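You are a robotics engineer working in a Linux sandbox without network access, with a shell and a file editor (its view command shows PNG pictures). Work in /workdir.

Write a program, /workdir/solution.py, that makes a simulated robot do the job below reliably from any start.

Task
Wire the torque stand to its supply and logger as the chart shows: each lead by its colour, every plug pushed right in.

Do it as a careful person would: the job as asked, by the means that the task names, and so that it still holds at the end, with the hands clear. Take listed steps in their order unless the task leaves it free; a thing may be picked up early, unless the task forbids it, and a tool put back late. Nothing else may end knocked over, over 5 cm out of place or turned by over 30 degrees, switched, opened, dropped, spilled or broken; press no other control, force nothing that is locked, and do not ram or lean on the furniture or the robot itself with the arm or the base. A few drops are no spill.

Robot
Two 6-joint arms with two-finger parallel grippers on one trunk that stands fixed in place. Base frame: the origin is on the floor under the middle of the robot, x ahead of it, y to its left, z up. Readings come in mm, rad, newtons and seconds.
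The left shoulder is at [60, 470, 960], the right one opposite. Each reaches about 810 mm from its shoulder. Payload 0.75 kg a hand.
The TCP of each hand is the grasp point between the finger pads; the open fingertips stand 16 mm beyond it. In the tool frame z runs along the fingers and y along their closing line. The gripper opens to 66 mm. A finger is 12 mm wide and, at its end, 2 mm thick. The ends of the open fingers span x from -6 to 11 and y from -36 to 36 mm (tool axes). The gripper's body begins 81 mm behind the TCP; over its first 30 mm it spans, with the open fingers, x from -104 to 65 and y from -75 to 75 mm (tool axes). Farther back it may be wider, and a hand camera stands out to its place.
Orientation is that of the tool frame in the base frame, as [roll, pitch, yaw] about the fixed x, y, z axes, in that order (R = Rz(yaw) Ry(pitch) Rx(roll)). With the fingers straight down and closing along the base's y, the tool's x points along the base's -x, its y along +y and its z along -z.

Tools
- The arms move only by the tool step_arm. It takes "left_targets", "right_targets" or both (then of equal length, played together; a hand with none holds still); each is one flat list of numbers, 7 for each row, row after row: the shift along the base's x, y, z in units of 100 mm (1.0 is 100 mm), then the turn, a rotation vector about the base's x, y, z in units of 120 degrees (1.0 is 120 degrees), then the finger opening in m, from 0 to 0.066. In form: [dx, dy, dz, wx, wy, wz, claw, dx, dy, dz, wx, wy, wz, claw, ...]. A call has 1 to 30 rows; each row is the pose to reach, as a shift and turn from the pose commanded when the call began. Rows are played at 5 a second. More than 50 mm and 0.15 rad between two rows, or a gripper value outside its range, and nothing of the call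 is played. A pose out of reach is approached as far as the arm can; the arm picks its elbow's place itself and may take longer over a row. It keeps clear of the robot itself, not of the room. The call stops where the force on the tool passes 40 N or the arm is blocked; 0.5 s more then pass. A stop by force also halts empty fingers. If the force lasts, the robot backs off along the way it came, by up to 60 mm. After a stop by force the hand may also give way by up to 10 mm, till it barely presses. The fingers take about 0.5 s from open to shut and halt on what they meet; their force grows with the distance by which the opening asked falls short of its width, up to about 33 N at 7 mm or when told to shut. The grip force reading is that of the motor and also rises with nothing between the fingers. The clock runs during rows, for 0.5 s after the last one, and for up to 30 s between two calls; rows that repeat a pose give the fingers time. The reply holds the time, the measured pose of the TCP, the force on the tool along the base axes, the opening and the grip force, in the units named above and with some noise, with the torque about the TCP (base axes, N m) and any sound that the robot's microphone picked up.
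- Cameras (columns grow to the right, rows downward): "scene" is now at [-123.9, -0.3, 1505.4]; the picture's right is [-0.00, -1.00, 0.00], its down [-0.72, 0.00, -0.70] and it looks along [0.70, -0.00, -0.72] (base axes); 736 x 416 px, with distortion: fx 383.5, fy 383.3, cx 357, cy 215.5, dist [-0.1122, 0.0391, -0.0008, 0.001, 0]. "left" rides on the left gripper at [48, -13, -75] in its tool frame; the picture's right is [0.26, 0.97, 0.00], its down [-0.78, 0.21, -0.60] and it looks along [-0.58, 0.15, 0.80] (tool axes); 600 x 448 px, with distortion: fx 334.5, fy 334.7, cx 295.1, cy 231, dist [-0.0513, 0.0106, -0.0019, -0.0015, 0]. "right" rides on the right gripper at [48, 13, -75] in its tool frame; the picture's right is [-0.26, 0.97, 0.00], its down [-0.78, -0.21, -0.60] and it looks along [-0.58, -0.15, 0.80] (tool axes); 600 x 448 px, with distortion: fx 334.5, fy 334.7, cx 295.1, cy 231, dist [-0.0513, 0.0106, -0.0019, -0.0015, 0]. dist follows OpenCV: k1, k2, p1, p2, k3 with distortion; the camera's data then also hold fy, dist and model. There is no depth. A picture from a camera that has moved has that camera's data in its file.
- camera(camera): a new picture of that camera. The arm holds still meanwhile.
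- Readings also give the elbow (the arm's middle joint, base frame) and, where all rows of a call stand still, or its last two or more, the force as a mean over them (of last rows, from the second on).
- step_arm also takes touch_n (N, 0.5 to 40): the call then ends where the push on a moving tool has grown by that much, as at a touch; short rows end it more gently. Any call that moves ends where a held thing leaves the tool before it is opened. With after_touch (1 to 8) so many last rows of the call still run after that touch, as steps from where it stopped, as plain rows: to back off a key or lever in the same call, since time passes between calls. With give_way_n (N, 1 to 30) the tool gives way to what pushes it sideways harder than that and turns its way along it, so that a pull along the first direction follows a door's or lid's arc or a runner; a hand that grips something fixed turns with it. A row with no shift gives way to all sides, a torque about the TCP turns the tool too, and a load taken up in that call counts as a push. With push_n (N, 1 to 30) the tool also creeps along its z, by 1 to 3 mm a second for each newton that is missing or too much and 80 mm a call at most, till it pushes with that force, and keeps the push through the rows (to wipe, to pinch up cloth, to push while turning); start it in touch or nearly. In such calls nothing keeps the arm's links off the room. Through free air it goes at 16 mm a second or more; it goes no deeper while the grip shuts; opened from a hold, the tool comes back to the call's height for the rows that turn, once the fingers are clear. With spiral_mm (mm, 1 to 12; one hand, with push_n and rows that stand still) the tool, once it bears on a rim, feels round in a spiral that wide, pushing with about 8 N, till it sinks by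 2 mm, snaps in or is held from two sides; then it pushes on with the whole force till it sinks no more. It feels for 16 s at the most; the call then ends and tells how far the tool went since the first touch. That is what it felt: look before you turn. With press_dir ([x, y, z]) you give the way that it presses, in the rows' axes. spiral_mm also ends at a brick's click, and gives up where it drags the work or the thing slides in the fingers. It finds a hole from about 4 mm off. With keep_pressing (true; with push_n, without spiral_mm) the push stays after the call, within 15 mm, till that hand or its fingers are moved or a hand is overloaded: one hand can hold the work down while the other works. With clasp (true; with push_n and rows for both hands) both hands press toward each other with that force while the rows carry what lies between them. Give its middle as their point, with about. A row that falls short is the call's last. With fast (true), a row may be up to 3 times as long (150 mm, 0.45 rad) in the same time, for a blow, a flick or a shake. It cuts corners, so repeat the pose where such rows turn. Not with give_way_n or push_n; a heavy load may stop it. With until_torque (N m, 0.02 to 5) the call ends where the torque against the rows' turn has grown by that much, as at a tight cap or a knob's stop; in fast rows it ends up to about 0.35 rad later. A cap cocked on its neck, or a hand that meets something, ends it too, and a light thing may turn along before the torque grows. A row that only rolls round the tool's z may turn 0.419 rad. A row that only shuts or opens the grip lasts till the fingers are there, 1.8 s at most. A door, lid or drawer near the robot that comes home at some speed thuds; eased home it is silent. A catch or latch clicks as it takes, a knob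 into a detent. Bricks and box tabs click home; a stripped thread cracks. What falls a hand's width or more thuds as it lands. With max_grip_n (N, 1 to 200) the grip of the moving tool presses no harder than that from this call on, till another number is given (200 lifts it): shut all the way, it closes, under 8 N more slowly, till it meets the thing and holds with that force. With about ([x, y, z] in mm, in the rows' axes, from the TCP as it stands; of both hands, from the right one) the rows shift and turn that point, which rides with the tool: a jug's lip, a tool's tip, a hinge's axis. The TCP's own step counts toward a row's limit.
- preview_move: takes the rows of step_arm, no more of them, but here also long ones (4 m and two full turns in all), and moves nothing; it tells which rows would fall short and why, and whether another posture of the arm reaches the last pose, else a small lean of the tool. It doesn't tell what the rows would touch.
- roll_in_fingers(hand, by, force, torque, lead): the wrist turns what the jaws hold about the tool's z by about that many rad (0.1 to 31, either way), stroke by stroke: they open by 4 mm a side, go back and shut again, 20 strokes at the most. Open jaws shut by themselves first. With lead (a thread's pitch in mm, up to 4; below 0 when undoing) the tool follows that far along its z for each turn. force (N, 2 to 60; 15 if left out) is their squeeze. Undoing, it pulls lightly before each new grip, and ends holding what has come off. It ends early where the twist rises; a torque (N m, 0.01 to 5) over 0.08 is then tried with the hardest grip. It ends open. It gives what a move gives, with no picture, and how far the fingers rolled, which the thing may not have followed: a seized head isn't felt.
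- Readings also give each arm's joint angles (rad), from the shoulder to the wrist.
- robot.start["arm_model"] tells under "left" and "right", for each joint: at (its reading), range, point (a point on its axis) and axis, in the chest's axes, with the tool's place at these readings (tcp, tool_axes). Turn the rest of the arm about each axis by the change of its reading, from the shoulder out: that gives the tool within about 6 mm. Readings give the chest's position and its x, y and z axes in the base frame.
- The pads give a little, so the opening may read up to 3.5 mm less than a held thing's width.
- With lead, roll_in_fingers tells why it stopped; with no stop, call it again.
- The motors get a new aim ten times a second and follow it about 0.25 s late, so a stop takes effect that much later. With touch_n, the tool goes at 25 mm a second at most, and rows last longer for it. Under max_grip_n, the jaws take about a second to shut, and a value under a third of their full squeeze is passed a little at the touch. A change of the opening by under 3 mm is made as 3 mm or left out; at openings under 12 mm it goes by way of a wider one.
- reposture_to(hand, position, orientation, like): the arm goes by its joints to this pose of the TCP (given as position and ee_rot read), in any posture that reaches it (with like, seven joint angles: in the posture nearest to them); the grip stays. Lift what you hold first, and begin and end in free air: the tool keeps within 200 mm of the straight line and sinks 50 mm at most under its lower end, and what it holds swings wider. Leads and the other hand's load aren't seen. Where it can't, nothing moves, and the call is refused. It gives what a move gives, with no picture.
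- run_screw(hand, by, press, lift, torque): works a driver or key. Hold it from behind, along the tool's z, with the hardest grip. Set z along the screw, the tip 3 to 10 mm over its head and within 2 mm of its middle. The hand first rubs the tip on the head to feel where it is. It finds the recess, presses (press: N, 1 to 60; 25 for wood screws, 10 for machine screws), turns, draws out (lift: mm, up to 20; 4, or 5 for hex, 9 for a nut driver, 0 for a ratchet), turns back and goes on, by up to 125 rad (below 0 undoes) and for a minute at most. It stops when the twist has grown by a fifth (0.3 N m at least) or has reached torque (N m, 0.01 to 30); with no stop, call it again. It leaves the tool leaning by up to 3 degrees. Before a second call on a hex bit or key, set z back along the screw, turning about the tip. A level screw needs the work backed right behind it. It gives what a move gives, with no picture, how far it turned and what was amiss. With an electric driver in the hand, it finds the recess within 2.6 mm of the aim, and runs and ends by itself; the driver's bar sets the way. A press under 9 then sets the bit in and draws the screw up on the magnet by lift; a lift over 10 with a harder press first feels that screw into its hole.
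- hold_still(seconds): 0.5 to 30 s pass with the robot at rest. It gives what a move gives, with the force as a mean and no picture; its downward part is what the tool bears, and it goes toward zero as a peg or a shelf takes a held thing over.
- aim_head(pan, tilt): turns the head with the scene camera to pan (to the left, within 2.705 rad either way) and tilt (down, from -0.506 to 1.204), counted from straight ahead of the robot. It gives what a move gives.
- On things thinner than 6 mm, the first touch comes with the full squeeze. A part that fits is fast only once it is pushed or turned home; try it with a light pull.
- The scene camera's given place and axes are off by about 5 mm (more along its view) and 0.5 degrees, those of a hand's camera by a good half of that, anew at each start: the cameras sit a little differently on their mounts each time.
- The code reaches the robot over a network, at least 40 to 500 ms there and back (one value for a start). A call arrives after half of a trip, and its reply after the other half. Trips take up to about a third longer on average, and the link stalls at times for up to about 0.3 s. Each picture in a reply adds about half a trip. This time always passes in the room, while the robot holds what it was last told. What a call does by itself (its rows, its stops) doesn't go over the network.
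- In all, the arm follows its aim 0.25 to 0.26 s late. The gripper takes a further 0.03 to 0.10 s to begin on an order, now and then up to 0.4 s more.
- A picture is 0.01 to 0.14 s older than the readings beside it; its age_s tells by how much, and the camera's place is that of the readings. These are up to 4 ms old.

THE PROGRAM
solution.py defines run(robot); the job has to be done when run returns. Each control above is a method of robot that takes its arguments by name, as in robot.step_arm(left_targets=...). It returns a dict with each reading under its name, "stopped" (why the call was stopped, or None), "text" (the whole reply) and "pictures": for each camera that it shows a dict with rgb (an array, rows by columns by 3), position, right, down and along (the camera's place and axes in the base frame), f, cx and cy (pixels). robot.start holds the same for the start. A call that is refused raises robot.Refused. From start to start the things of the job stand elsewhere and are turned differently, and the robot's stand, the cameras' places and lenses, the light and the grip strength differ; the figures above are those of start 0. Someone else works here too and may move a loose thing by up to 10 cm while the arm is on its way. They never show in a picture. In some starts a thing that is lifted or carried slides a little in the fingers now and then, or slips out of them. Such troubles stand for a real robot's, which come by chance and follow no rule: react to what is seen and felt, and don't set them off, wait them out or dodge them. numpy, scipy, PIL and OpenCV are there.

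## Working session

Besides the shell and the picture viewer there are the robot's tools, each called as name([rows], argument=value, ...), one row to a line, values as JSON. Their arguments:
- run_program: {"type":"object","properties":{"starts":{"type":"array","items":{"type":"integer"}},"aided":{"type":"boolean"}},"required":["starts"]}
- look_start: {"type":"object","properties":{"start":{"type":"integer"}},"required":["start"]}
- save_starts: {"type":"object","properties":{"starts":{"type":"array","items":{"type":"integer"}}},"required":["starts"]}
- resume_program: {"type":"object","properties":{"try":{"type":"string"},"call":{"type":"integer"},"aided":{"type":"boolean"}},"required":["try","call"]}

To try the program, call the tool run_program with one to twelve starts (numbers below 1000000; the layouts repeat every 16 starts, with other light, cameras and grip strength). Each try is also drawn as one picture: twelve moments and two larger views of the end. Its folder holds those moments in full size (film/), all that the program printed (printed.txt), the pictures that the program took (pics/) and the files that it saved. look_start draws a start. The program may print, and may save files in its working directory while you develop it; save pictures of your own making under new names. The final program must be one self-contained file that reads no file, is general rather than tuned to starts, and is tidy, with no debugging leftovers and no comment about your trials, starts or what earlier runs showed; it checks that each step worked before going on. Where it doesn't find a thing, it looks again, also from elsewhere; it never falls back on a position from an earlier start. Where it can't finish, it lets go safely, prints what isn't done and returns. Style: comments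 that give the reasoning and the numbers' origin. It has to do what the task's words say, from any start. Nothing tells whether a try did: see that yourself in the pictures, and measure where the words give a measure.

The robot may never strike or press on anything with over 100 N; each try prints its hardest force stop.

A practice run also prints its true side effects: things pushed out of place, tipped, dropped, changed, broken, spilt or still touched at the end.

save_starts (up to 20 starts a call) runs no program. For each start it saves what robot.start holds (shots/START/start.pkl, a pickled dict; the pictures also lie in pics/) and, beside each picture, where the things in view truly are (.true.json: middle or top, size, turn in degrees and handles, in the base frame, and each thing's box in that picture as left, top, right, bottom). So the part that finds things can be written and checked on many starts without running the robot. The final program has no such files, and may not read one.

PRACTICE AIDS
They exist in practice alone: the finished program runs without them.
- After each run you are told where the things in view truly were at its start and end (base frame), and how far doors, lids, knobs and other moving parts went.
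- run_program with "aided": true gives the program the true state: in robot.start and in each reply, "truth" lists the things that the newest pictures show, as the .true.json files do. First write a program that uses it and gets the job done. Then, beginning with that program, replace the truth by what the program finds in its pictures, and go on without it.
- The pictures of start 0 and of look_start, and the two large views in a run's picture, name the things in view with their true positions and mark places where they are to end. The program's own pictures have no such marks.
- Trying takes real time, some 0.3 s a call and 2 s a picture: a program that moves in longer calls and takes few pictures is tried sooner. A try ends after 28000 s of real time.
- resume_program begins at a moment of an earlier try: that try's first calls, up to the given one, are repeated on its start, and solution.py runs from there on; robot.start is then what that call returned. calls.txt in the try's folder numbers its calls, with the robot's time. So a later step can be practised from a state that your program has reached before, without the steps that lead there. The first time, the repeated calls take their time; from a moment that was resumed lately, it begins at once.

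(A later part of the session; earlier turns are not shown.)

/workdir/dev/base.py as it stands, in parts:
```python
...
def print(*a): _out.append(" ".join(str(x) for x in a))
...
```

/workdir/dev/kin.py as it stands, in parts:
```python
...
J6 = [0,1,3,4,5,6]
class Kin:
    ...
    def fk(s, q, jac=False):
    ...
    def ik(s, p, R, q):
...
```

View /workdir/tmp/a.png

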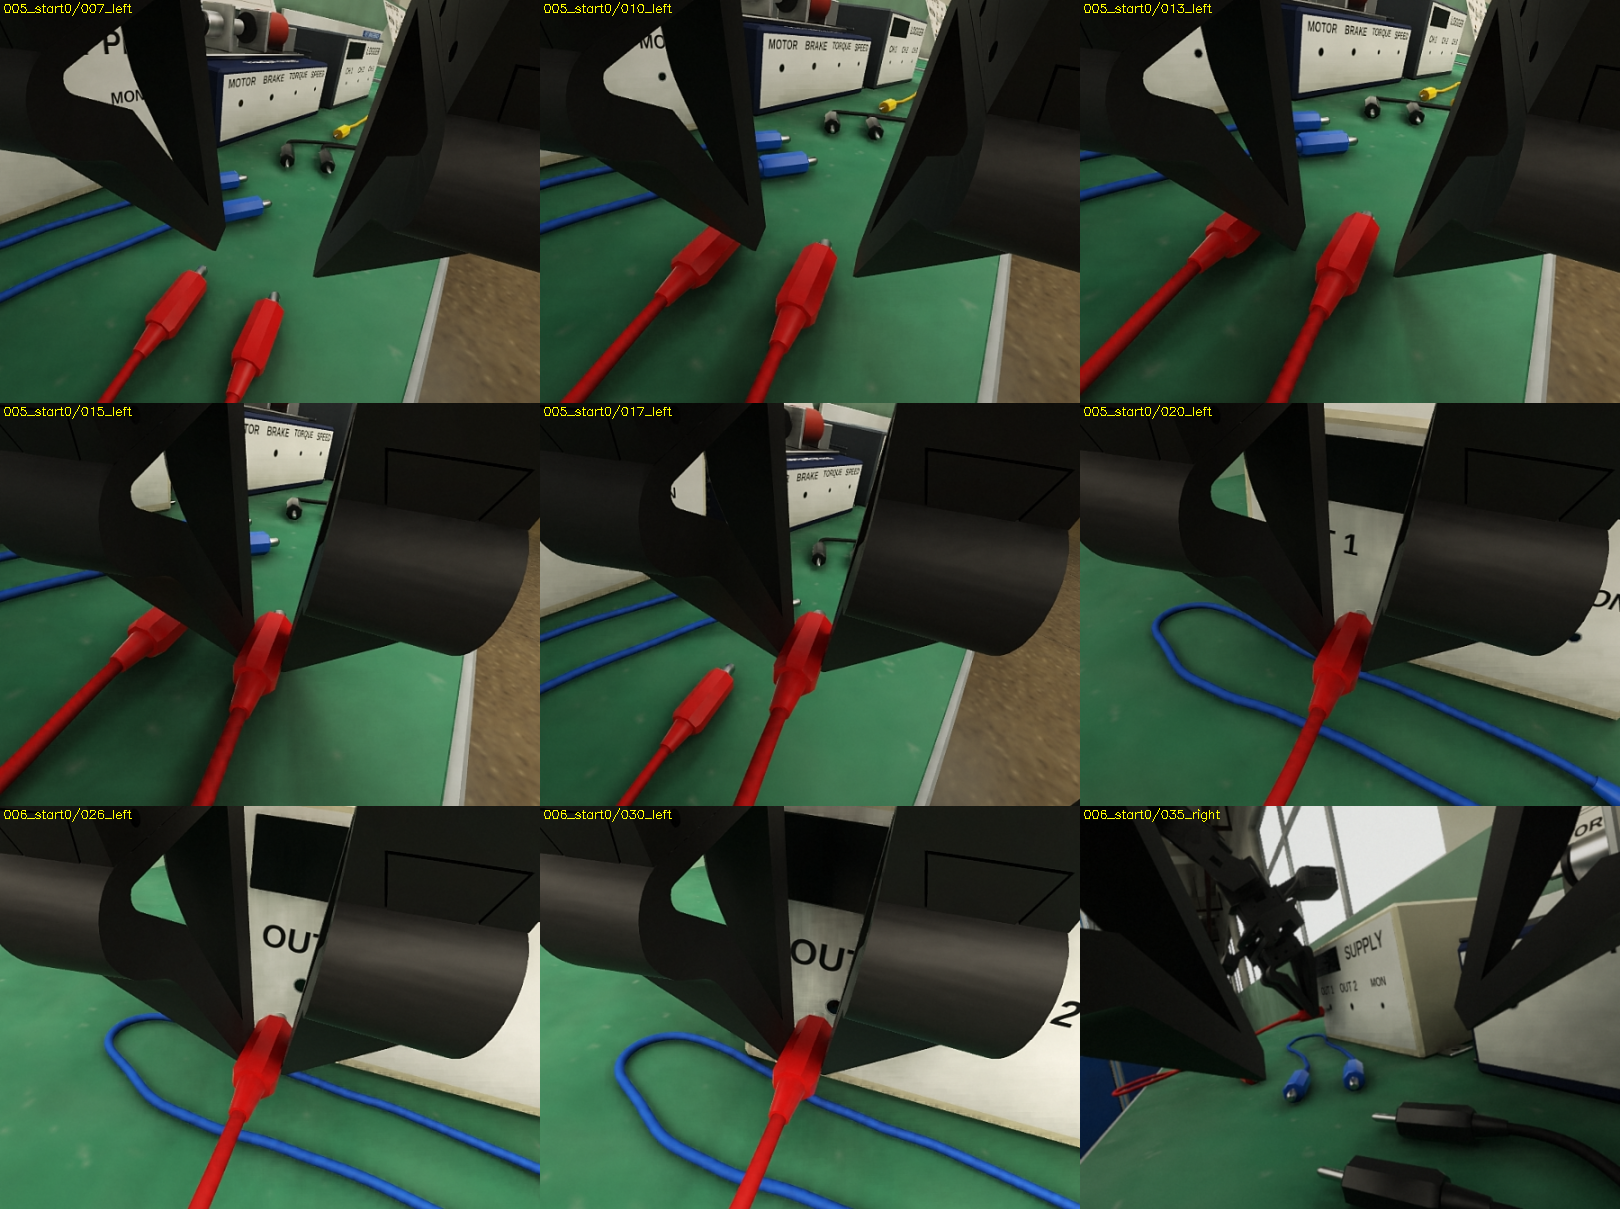

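```bash
cd /workdir && cat > dev/k1.py <<'E'
import sys,pickle; sys.path.insert(0,'dev')
from kin import *
np.set_printoptions(precision=2,suppress=True,linewidth=200)
for run in ('007_start0','007_start16','008_start0'):
    L=pickle.load(open(f'runs/{run}/log.pkl','rb')); st=L[0][2]
    for h in ('left','right'):
        K=Kin(st,h); E=[];T=[]
        for n,kw,r in L[1:]:
            if 'qc' in r and h in r['qc']:
                q=K.ik(np.array(r[h+'_position']),Rot.from_euler('xyz',r[h+'_ee_rot']).as_matrix(),np.array(r[h+'_joint angles'])[J6])
                J=K.fk(q,True)[2]; F=np.array(r.get(h+'_mean force',r[h+'_ft_force']))
                T.append(-J.T@np.r_[F/1000,r[h+'_ft_torque']]); E.append(r['qc'][h]-q)
        if not E: continue
        E=np.array(E);T=np.array(T)
        print(run,h,len(E),'q',q)
        for j in range(6):
            a,b=np.polyfit(T[:,j],E[:,j],1); print('  j',j,'kp %.1f'%(1/a),'e at zero torque %.1f'%(b*1000),'resid mrad %.1f'%(1000*np.std(E[:,j]-a*T[:,j]-b)),'torque range',np.percentile(T[:,j],[3,97]),'e range',np.percentile(E[:,j]*1000,[3,97]))
print(st['arm_model']['left'])
print(L[5][2]['text'])
E
python3 dev/k1.py
```

```text
007_start0 left 43 q [ 0.64  0.24  2.35 -1.65  0.39  2.16]
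  j 0 kp -307.2 e at zero torque 0.4 resid mrad 1.9 torque range [-0.28  0.32] e range [-3.36  3.61]
  j 1 kp 50.1 e at zero torque -12.4 resid mrad 5.9 torque range [-1.12  0.66] e range [-35.81  -0.26]
  j 2 kp 190.4 e at zero torque -3.8 resid mrad 2.9 torque range [-1.02  0.81] e range [-12.97   2.76]
  j 3 kp 26.5 e at zero torque -0.0 resid mrad 13.1 torque range [-0.19  0.14] e range [-24.62  25.47]
  j 4 kp 277.8 e at zero torque 1.7 resid mrad 2.8 torque range [-0.21  0.31] e range [-3.71  5.33]
  j 5 kp 9.2 e at zero torque -2.0 resid mrad 12.7 torque range [-0.05  0.04] e range [-25.65  21.97]
007_start0 right 43 q [ 0.86  0.39  2.09 -1.27  0.54  1.94]
  j 0 kp 136.1 e at zero torque -1.2 resid mrad 3.1 torque range [-0.37  0.51] e range [-6.8   4.49]
  j 1 kp 51.1 e at zero torque -14.5 resid mrad 4.1 torque range [-1.2   0.75] e range [-38.68  -0.68]
  j 2 kp 256.6 e at zero torque -5.8 resid mrad 4.0 torque range [-1.07  0.78] e range [-13.64   1.64]
  j 3 kp 37.2 e at zero torque 2.0 resid mrad 7.0 torque range [-0.25  0.16] e range [-9.93 18.49]
  j 4 kp -1183.7 e at zero torque 1.0 resid mrad 4.2 torque range [-0.43  0.4 ] e range [-7.25  8.65]
  j 5 kp 48.0 e at zero torque -4.6 resid mrad 8.1 torque range [-0.06  0.05] e range [-22.08   7.12]
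007_start16 left 43 q [ 0.63  0.24  2.35 -1.66  0.39  2.19]
  j 0 kp 191.7 e at zero torque 0.0 resid mrad 2.0 torque range [-0.26  0.36] e range [-3.9   3.39]
  j 1 kp 54.2 e at zero torque -11.6 resid mrad 3.5 torque range [-1.11  0.71] e range [-33.74   2.09]
  j 2 kp 132.9 e at zero torque -4.0 resid mrad 2.4 torque range [-0.95  0.66] e range [-13.43   2.66]
  j 3 kp -1512.1 e at zero torque -2.5 resid mrad 8.4 torque range [-0.19  0.15] e range [-15.87  15.71]
  j 4 kp -6358.2 e at zero torque 1.3 resid mrad 3.8 torque range [-0.2   0.29] e range [-5.28  7.27]
  j 5 kp 361.8 e at zero torque 0.8 resid mrad 8.3 torque range [-0.05  0.06] e range [-14.87  13.72]
007_start16 right 43 q [ 0.86  0.39  2.08 -1.26  0.54  1.93]
  j 0 kp 503.6 e at zero torque -0.7 resid mrad 2.1 torque range [-0.29  0.42] e range [-4.17  3.41]
  j 1 kp 51.7 e at zero torque -15.6 resid mrad 4.3 torque range [-1.21  0.77] e range [-39.37  -1.42]
  j 2 kp 177.8 e at zero torque -3.7 resid mrad 2.4 torque range [-1.01  0.8 ] e range [-10.69   2.84]
  j 3 kp 38.3 e at zero torque -2.1 resid mrad 5.5 torque range [-0.24  0.19] e range [-14.6    9.61]
  j 4 kp 254.6 e at zero torque 0.5 resid mrad 3.4 torque range [-0.42  0.44] e range [-7.14  6.85]
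  j 5 kp 49.3 e at zero torque -0.4 resid mrad 5.4 torque range [-0.06  0.06] e range [-9.89  9.79]
008_start0 left 148 q [ 0.46  0.42  1.97 -0.42  0.43  0.8 ]
  j 0 kp 371.3 e at zero torque 0.1 resid mrad 1.5 torque range [-0.24  0.32] e range [-2.64  3.57]
  j 1 kp 66.8 e at zero torque -13.2 resid mrad 5.7 torque range [-0.67  0.82] e range [-39.75  -2.52]
  j 2 kp 298.8 e at zero torque -4.8 resid mrad 2.8 torque range [-1.38  0.9 ] e range [-14.27   1.33]
  j 3 kp 22.7 e at zero torque 1.1 resid mrad 6.8 torque range [-0.08  0.08] e range [-11.9   13.27]
  j 4 kp 392.0 e at zero torque 0.4 resid mrad 3.3 torque range [-0.66  0.38] e range [-6.33  6.91]
  j 5 kp 20.3 e at zero torque -1.5 resid mrad 7.7 torque range [-0.05  0.04] e range [-15.44  14.51]
{'at': [0.87162, 0.12654, 0.0, 1.24198, 0.00175, 1.7832, 0.8697], 'range': [[-3.05433, 3.05433], [-1.81514, 1.22173], [0.0, 0.0], [0.03491, 3.10669], [-3.05433, 3.05433], [-1.8326, 2.19911], [-3.05433, 3.05433]], 'point': [[60.0, 470.0, -48.1], [60.0, 470.0, 0.0], [60.0, 470.0, 0.0], [122.4, 395.8, 290.1], [248.5, 245.9, 330.3], [311.5, 170.9, 350.4], [310.7, 171.6, 245.6]], 'axis': [[0.0, 0.0, -1.0], [0.7654, 0.6436, 0.0], [0.0, 0.0, 0.0], [0.7654, 0.6436, 0.0], [-0.6305, 0.7497, -0.201], [0.7656, 0.6434, -0.0017], [0.0078, -0.0067, 0.9999]], 'slides': [False, False, False, False, False, False, False], 'tcp': [310.1, 172.2, 150.6], 'tool_axes': [[-1.0, 0.0013, 0.007], [0.0014, 1.0, 0.0067], [-0.007, 0.0067, -1.0]]}
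time: 7.8
left_position: [475.6, 303.1, 805.1]
left_ee_rot: [3.14, 0.388, -3.14]
left_ft_force: [-3.2, 2.5, -0.2]
left_mean force: [-3.78, 2.51, 1.46]
left_ft_torque: [-0.05, 0.0, 0.03]
left_width: 66.0
left_grasp_force: 0.0
left_joint angles: [0.457, 0.415, 0.0, 1.981, -0.417, 0.429, 0.812]
left_elbow: [217.0, 393.0, 1211.0]
right_position: [275.8, -89.7, 1084.6]
right_ee_rot: [-3.133, -0.004, -3.141]
right_ft_force: [-1.7, -2.9, -2.2]
right_mean force: [-1.95, -2.92, -2.38]
right_ft_torque: [0.09, -0.06, 0.04]
right_width: 66.0
right_grasp_force: 0.1
right_joint angles: [1.054, 0.295, 0.0, 1.093, 0.0, 1.765, 1.054]
right_elbow: [131.0, -344.1, 1230.2]
left joints allow a turn about the tool's z of: [3.84, -2.269]
chest position: [-0.0, -0.1, 960.1]
chest axes: [[1.0, 0.0, 0.0], [0.0, 1.0, 0.0], [0.0, 0.0, 1.0]]
head pan, tilt: [-0.003, 0.799]
```

```bash
cd /workdir && cat > dev/k2.py <<'E'
import sys,pickle; sys.path.insert(0,'dev')
from kin import *
np.set_printoptions(precision=1,suppress=True,linewidth=200,formatter={'float':lambda v:'%6.1f'%v})
L=pickle.load(open(f'runs/008_start0/log.pkl','rb')); st=L[0][2]; h='left'; K=Kin(st,h); q0=None
for i,(n,kw,r) in enumerate(L[1:]):
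    if 'qc' in r:
        q=K.ik(np.array(r[h+'_position']),Rot.from_euler('xyz',r[h+'_ee_rot']).as_matrix(),np.array(r[h+'_joint angles'])[J6])
        J=K.fk(q,True)[2]; F=np.array(r.get(h+'_mean force',r[h+'_ft_force']))
        if q0 is None: q0=r['qc'][h]
        if i<14 or 54<i<66 or 102<i<112: print(i,(r['qc'][h]-q0)*1000,(q-q0)*1000,-J.T@np.r_[F/1000,r[h+'_ft_torque']]*100)
L=pickle.load(open(f'runs/006_start0/log.pkl','rb'))
for n,kw,r in L[1:]:
    if n=='step_arm' and 'left_targets' in kw:
        q=K.ik(np.array(r[h+'_position']),Rot.from_euler('xyz',r[h+'_ee_rot']).as_matrix(),np.array(r[h+'_joint angles'])[J6]); J=K.fk(q,True)[2]; F=np.array(r[h+'_ft_force'])
        print(np.array(kw['left_targets'][-7:-4])*100,np.array(r[h+'_position']),q*1000,-J.T@np.r_[F/1000,r[h+'_ft_torque']],F,[k for k in kw if 'targ' not in k],r['stopped'] and r['stopped'][:20])
E
python3 dev/k2.py
```

```text
2 [   0.0    0.0    0.0    0.0    0.0    0.0] [  -3.7    2.5   14.7    4.3   -6.9   -3.0] [  39.4  -10.1 -138.2   -6.9  -69.7   -3.4]
3 [   0.0    0.0    0.0    0.0    0.0    0.0] [  -3.7    2.5   14.7    4.3   -6.9   -3.0] [  40.9   -0.9 -138.3   -5.5  -73.0   -2.1]
4 [   0.0    0.0    0.0    0.0    0.0    0.0] [  -3.7    2.5   14.7    4.3   -6.9   -3.0] [  44.3   -2.3 -140.7   -8.6  -74.5   -4.7]
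5 [   0.0    0.0    0.0    0.0    0.0    0.0] [  -3.7    2.5   14.7    4.3   -6.9   -3.0] [  43.5    5.8 -130.1   -2.7  -68.8   -0.1]
6 [   2.5    0.0    0.0    0.0    0.0    0.0] [  -1.0    1.9   13.8    3.9   -4.9   -0.3] [  23.5   -0.6 -129.3   -5.2  -60.4    0.1]
7 [   5.0    0.0    0.0    0.0    0.0    0.0] [   2.2    4.2    6.6   10.3    4.5   -9.7] [  21.3    5.9 -126.3   -4.1  -60.1   -0.1]
8 [   7.5    0.0    0.0    0.0    0.0    0.0] [   4.2    6.0    6.7    8.3    2.9   -9.4] [  25.5  -16.8 -129.1   -6.4  -57.5   -1.2]
9 [  10.0    0.0    0.0    0.0    0.0    0.0] [  10.2    6.4    6.1    5.0    4.8   -0.9] [  33.3  -12.2 -135.7   -9.4  -63.3   -3.8]
10 [  12.5    0.0    0.0    0.0    0.0    0.0] [  11.7    6.7    4.1    5.2    2.5   -0.1] [  19.7   44.2  -45.7   -5.1  -42.0   -4.6]
11 [  15.0    0.0    0.0    0.0    0.0    0.0] [  12.0    6.3    5.6    1.8   -0.3    1.6] [  15.1   32.8  -35.1   -3.7  -34.1   -3.3]
12 [  12.5    0.0    0.0    0.0    0.0    0.0] [  11.6    6.4    5.6    5.6   -0.6   -4.9] [  -1.3   19.5  -47.5   -0.5  -28.1    2.6]
13 [  10.0    0.0    0.0    0.0    0.0    0.0] [  11.7    6.4    5.5    5.2   -0.4   -6.3] [ -14.8   16.3  -33.1   -4.3  -20.0   -0.3]
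55 [   0.0    0.0    6.7    0.0    0.0    0.0] [   1.9    4.4   13.1   -9.3   -2.6   14.7] [  31.3   29.0  -57.9   -0.1  -33.1   -0.9]
56 [   0.0    0.0   10.0    0.0    0.0    0.0] [   2.7    5.0   13.2  -12.1    0.7   16.2] [  -9.0   91.3   88.4    1.8   23.6   -2.3]
57 [   0.0    0.0   13.3    0.0    0.0    0.0] [   2.4    4.9   16.4  -14.7   -2.2   18.9] [   1.6   94.5   98.1    3.7   22.7   -3.6]
58 [   0.0    0.0   16.7    0.0    0.0    0.0] [   2.7    6.4   17.2  -12.5    1.2   19.4] [   4.2   62.2   33.1    6.4   11.1    1.7]
59 [   0.0    0.0   20.0    0.0    0.0    0.0] [   2.6    6.1   21.1   -8.0   -1.3    9.1] [ -17.5   74.5   80.9    4.6   25.6    0.6]
60 [   0.0    0.0   16.7    0.0    0.0    0.0] [   3.3    6.1   21.5   -8.8   -1.6   10.6] [   3.6   40.5    7.5    2.1    0.2    0.3]
61 [   0.0    0.0   13.3    0.0    0.0    0.0] [   1.7    6.3   20.6    3.4   -0.3   -0.3] [ -14.2   21.6  -66.8   -5.8  -37.7    0.5]
62 [   0.0    0.0   10.0    0.0    0.0    0.0] [   1.4    7.7   15.6   10.1    1.5   -7.3] [   2.9  -16.4 -150.9   -3.8  -66.2    5.9]
63 [   0.0    0.0    6.7    0.0    0.0    0.0] [   0.0    7.1   17.0   10.0   -2.4   -8.4] [  11.4    8.9  -59.8   -3.1  -40.4   -1.1]
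64 [   0.0    0.0    3.3    0.0    0.0    0.0] [  -0.2    7.2   16.2   10.7   -1.8   -9.3] [  -2.1   -5.7 -130.0  -11.0  -64.2   -1.5]
65 [   0.0    0.0    0.0    0.0    0.0    0.0] [   0.1    7.6   12.8   -4.5   -4.3    2.5] [  -6.0   17.4  -46.0   -0.4  -33.4    2.9]
103 [   0.0    0.0    0.0    0.0    6.7    0.0] [   0.4    7.0    8.1  -13.3   -0.7    7.1] [   0.8   33.4   22.5    1.9    6.1   -0.4]
104 [   0.0    0.0    0.0    0.0   10.0    0.0] [  -1.6    7.7    5.9   -4.2   10.4    3.1] [   2.9    4.3  -46.6   -7.9  -18.0   -2.8]
105 [   0.0    0.0    0.0    0.0   13.3    0.0] [  -1.7    7.3    7.4   -8.5    8.0    7.1] [  17.5   37.1   -2.9    1.2   -9.9   -1.1]
106 [   0.0    0.0    0.0    0.0   16.7    0.0] [   0.5    7.6    6.1  -11.8   13.8   12.0] [  27.3   20.6  -42.1   -3.6  -22.0   -3.3]
107 [   0.0    0.0    0.0    0.0   20.0    0.0] [   0.1    7.7    6.0  -10.4   13.1    8.4] [   8.7   45.9   35.7    3.3   10.4   -0.0]
108 [   0.0    0.0    0.0    0.0   16.7    0.0] [   0.1    7.7    6.0  -10.4   13.1    8.4] [   8.7   59.6   34.8    1.7    8.9   -2.9]
109 [   0.0    0.0    0.0    0.0   13.3    0.0] [  -0.5    7.5    6.7   -0.3   12.2    0.7] [  -0.1   14.5  -53.8   -3.5  -27.2   -0.5]
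110 [   0.0    0.0    0.0    0.0   10.0    0.0] [  -0.5    7.5    6.7   -0.3   12.2    0.7] [  20.0    2.7  -86.2   -2.6  -41.0   -0.1]
111 [   0.0    0.0    0.0    0.0    6.7    0.0] [  -0.5    7.5    6.7   -0.3   12.2    0.7] [   7.3   12.5  -56.2   -6.0  -36.6   -3.1]
[  -2.0   39.8   -9.9] [ 473.4  365.8  789.5] [ 294.5  396.9 2103.6 -389.0  271.7  594.1] [   0.1    0.1    0.5    0.0    0.1    0.0] [   1.4   -0.2    0.0] [] None
[   8.0    2.0    4.0] [ 477.9  368.2  792.3] [ 280.4  397.2 2085.0 -321.2  287.9  512.3] [  -0.3   -0.4   -1.4   -0.1   -0.5   -0.0] [  -3.7    0.3    0.3] [] None
[  13.0    0.0    0.0] [ 491.8  369.5  793.8] [ 265.1  419.3 2037.2 -276.5  301.5  455.1] [  -0.1    0.0   -1.3   -0.1   -0.5   -0.0] [  -4.2    0.9    1.4] [] None
[   5.0   -1.0   -1.0] [ 497.1  368.7  792.3] [ 262.7  435.0 2014.0 -261.4  309.8  437.9] [   0.0   -0.3   -1.8   -0.0   -0.8    0.0] [  -5.0    1.3    1.1] [] None
[   6.0    0.0    1.0] [ 501.1  369.0  792.2] [ 260.6  443.9 1996.8 -259.9  319.6  433.9] [   0.2   -0.5   -2.2   -0.0   -1.0    0.0] [  -6.0    1.9    1.0] [] None
[   0.0    0.0    0.0] [ 502.6  371.0  788.3] [ 264.1  466.2 1959.2 -273.5  380.5  419.0] [  -3.3   -1.6   -3.3   -0.6   -1.2    0.1] [  -8.9   -5.3   -0.1] ['push_n', 'spiral_mm', 'press_dir'] None
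[   0.0    0.0    0.0] [ 509.6  372.4  780.7] [ 255.1  508.7 1901.0 -230.8  431.0  369.1] [  -3.7   -5.8  -13.2   -1.1   -5.6    0.1] [ -32.9   -0.9   -0.2] ['push_n', 'press_dir'] None
[   0.0    0.0    0.0] [ 516.2  373.9  784.1] [ 246.0  509.8 1886.2 -218.2  428.3  354.0] [   0.2   -0.1   -0.3    0.1   -0.1    0.0] [  -0.8    0.5   -0.3] [] stopped in row 1 (le
[ -10.0    0.0   40.0] [ 506.8  373.9  815.7] [ 253.8  418.7 1905.1 -197.3  513.5  338.3] [  -0.0   -0.2    1.2    0.1    0.8    0.0] [   3.9   -0.9   -1.9] [] None
```

```bash
cd /workdir && python3 - <<'E'
import pickle,numpy as np,cv2
M,obs=pickle.load(open('tmp/bundle.pkl','rb')); T=np.load('tmp/tex.npy'); ims=[]
for b in range(3):
    n=np.zeros(len(M[b]),int); tot=0
    for o in obs:
        if o['b']==b: n[o['i']]+=1; tot+=1
    o=np.lexsort((M[b][:,0],np.round(M[b][:,1]/22)))
    print(b,tot,[(round(M[b][i,0],2).item(),round(M[b][i,1],2).item(),n[i].item()) for i in o])
    im=cv2.cvtColor(np.clip(T[b]*220,0,255).astype(np.uint8),cv2.COLOR_GRAY2BGR)
    for u,w in M[b]: cv2.circle(im,(int((u+125)*5),int((120-w)*5)),4,(0,0,255),-1)
    cv2.line(im,(0,600),(1250,600),(0,255,255),1)
    ims.append(im)
cv2.imwrite('tmp/a.png',cv2.resize(np.vstack(ims),None,fx=.5,fy=.5,interpolation=cv2.INTER_AREA))
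E
```

```text
0 41 [(-60.0, 45.0, 31), (-0.05, 45.01, 33), (60.0, 45.0, 32), (-75.62, 65.04, 27), (-65.03, 64.68, 31), (-55.5, 66.42, 29), (-43.39, 64.53, 30), (-15.6, 65.09, 30), (-4.96, 64.73, 30), (4.55, 66.45, 35), (16.69, 64.93, 37), (51.89, 65.11, 29), (60.5, 65.04, 30), (68.38, 65.02, 28), (14.1, 97.28, 36), (26.85, 96.98, 37), (61.92, 95.85, 29)]
1 45 [(-82.5, 45.0, 20), (-27.49, 44.99, 30), (27.52, 44.98, 36), (82.5, 45.0, 25), (-98.85, 65.57, 18), (-89.71, 65.47, 18), (-81.76, 66.6, 19), (-74.1, 65.47, 19), (-65.74, 65.79, 24), (-44.54, 65.44, 27), (-35.91, 65.78, 26), (-27.26, 65.13, 31), (-19.27, 65.44, 30), (-11.11, 65.44, 25), (7.96, 67.42, 28), (15.25, 66.41, 31), (23.04, 66.7, 33), (31.57, 65.68, 34), (39.39, 66.08, 33), (46.35, 66.38, 30), (65.62, 65.39, 28), (73.38, 66.25, 26), (81.34, 65.44, 25), (89.62, 65.43, 23), (98.72, 65.44, 23)]
2 38 [(-60.0, 45.0, 17), (-0.02, 45.0, 34), (60.0, 45.0, 26), (-60.82, 65.1, 18), (-47.36, 64.62, 19), (-12.01, 65.14, 31), (-0.8, 65.12, 34), (12.65, 64.95, 37), (48.01, 65.12, 29), (59.24, 65.12, 26), (73.15, 65.03, 25), (7.75, 95.85, 37), (22.36, 97.36, 37), (36.37, 97.19, 35), (50.69, 97.17, 29), (63.56, 97.34, 24), (76.93, 97.81, 24), (100.94, 90.71, 1)]
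```

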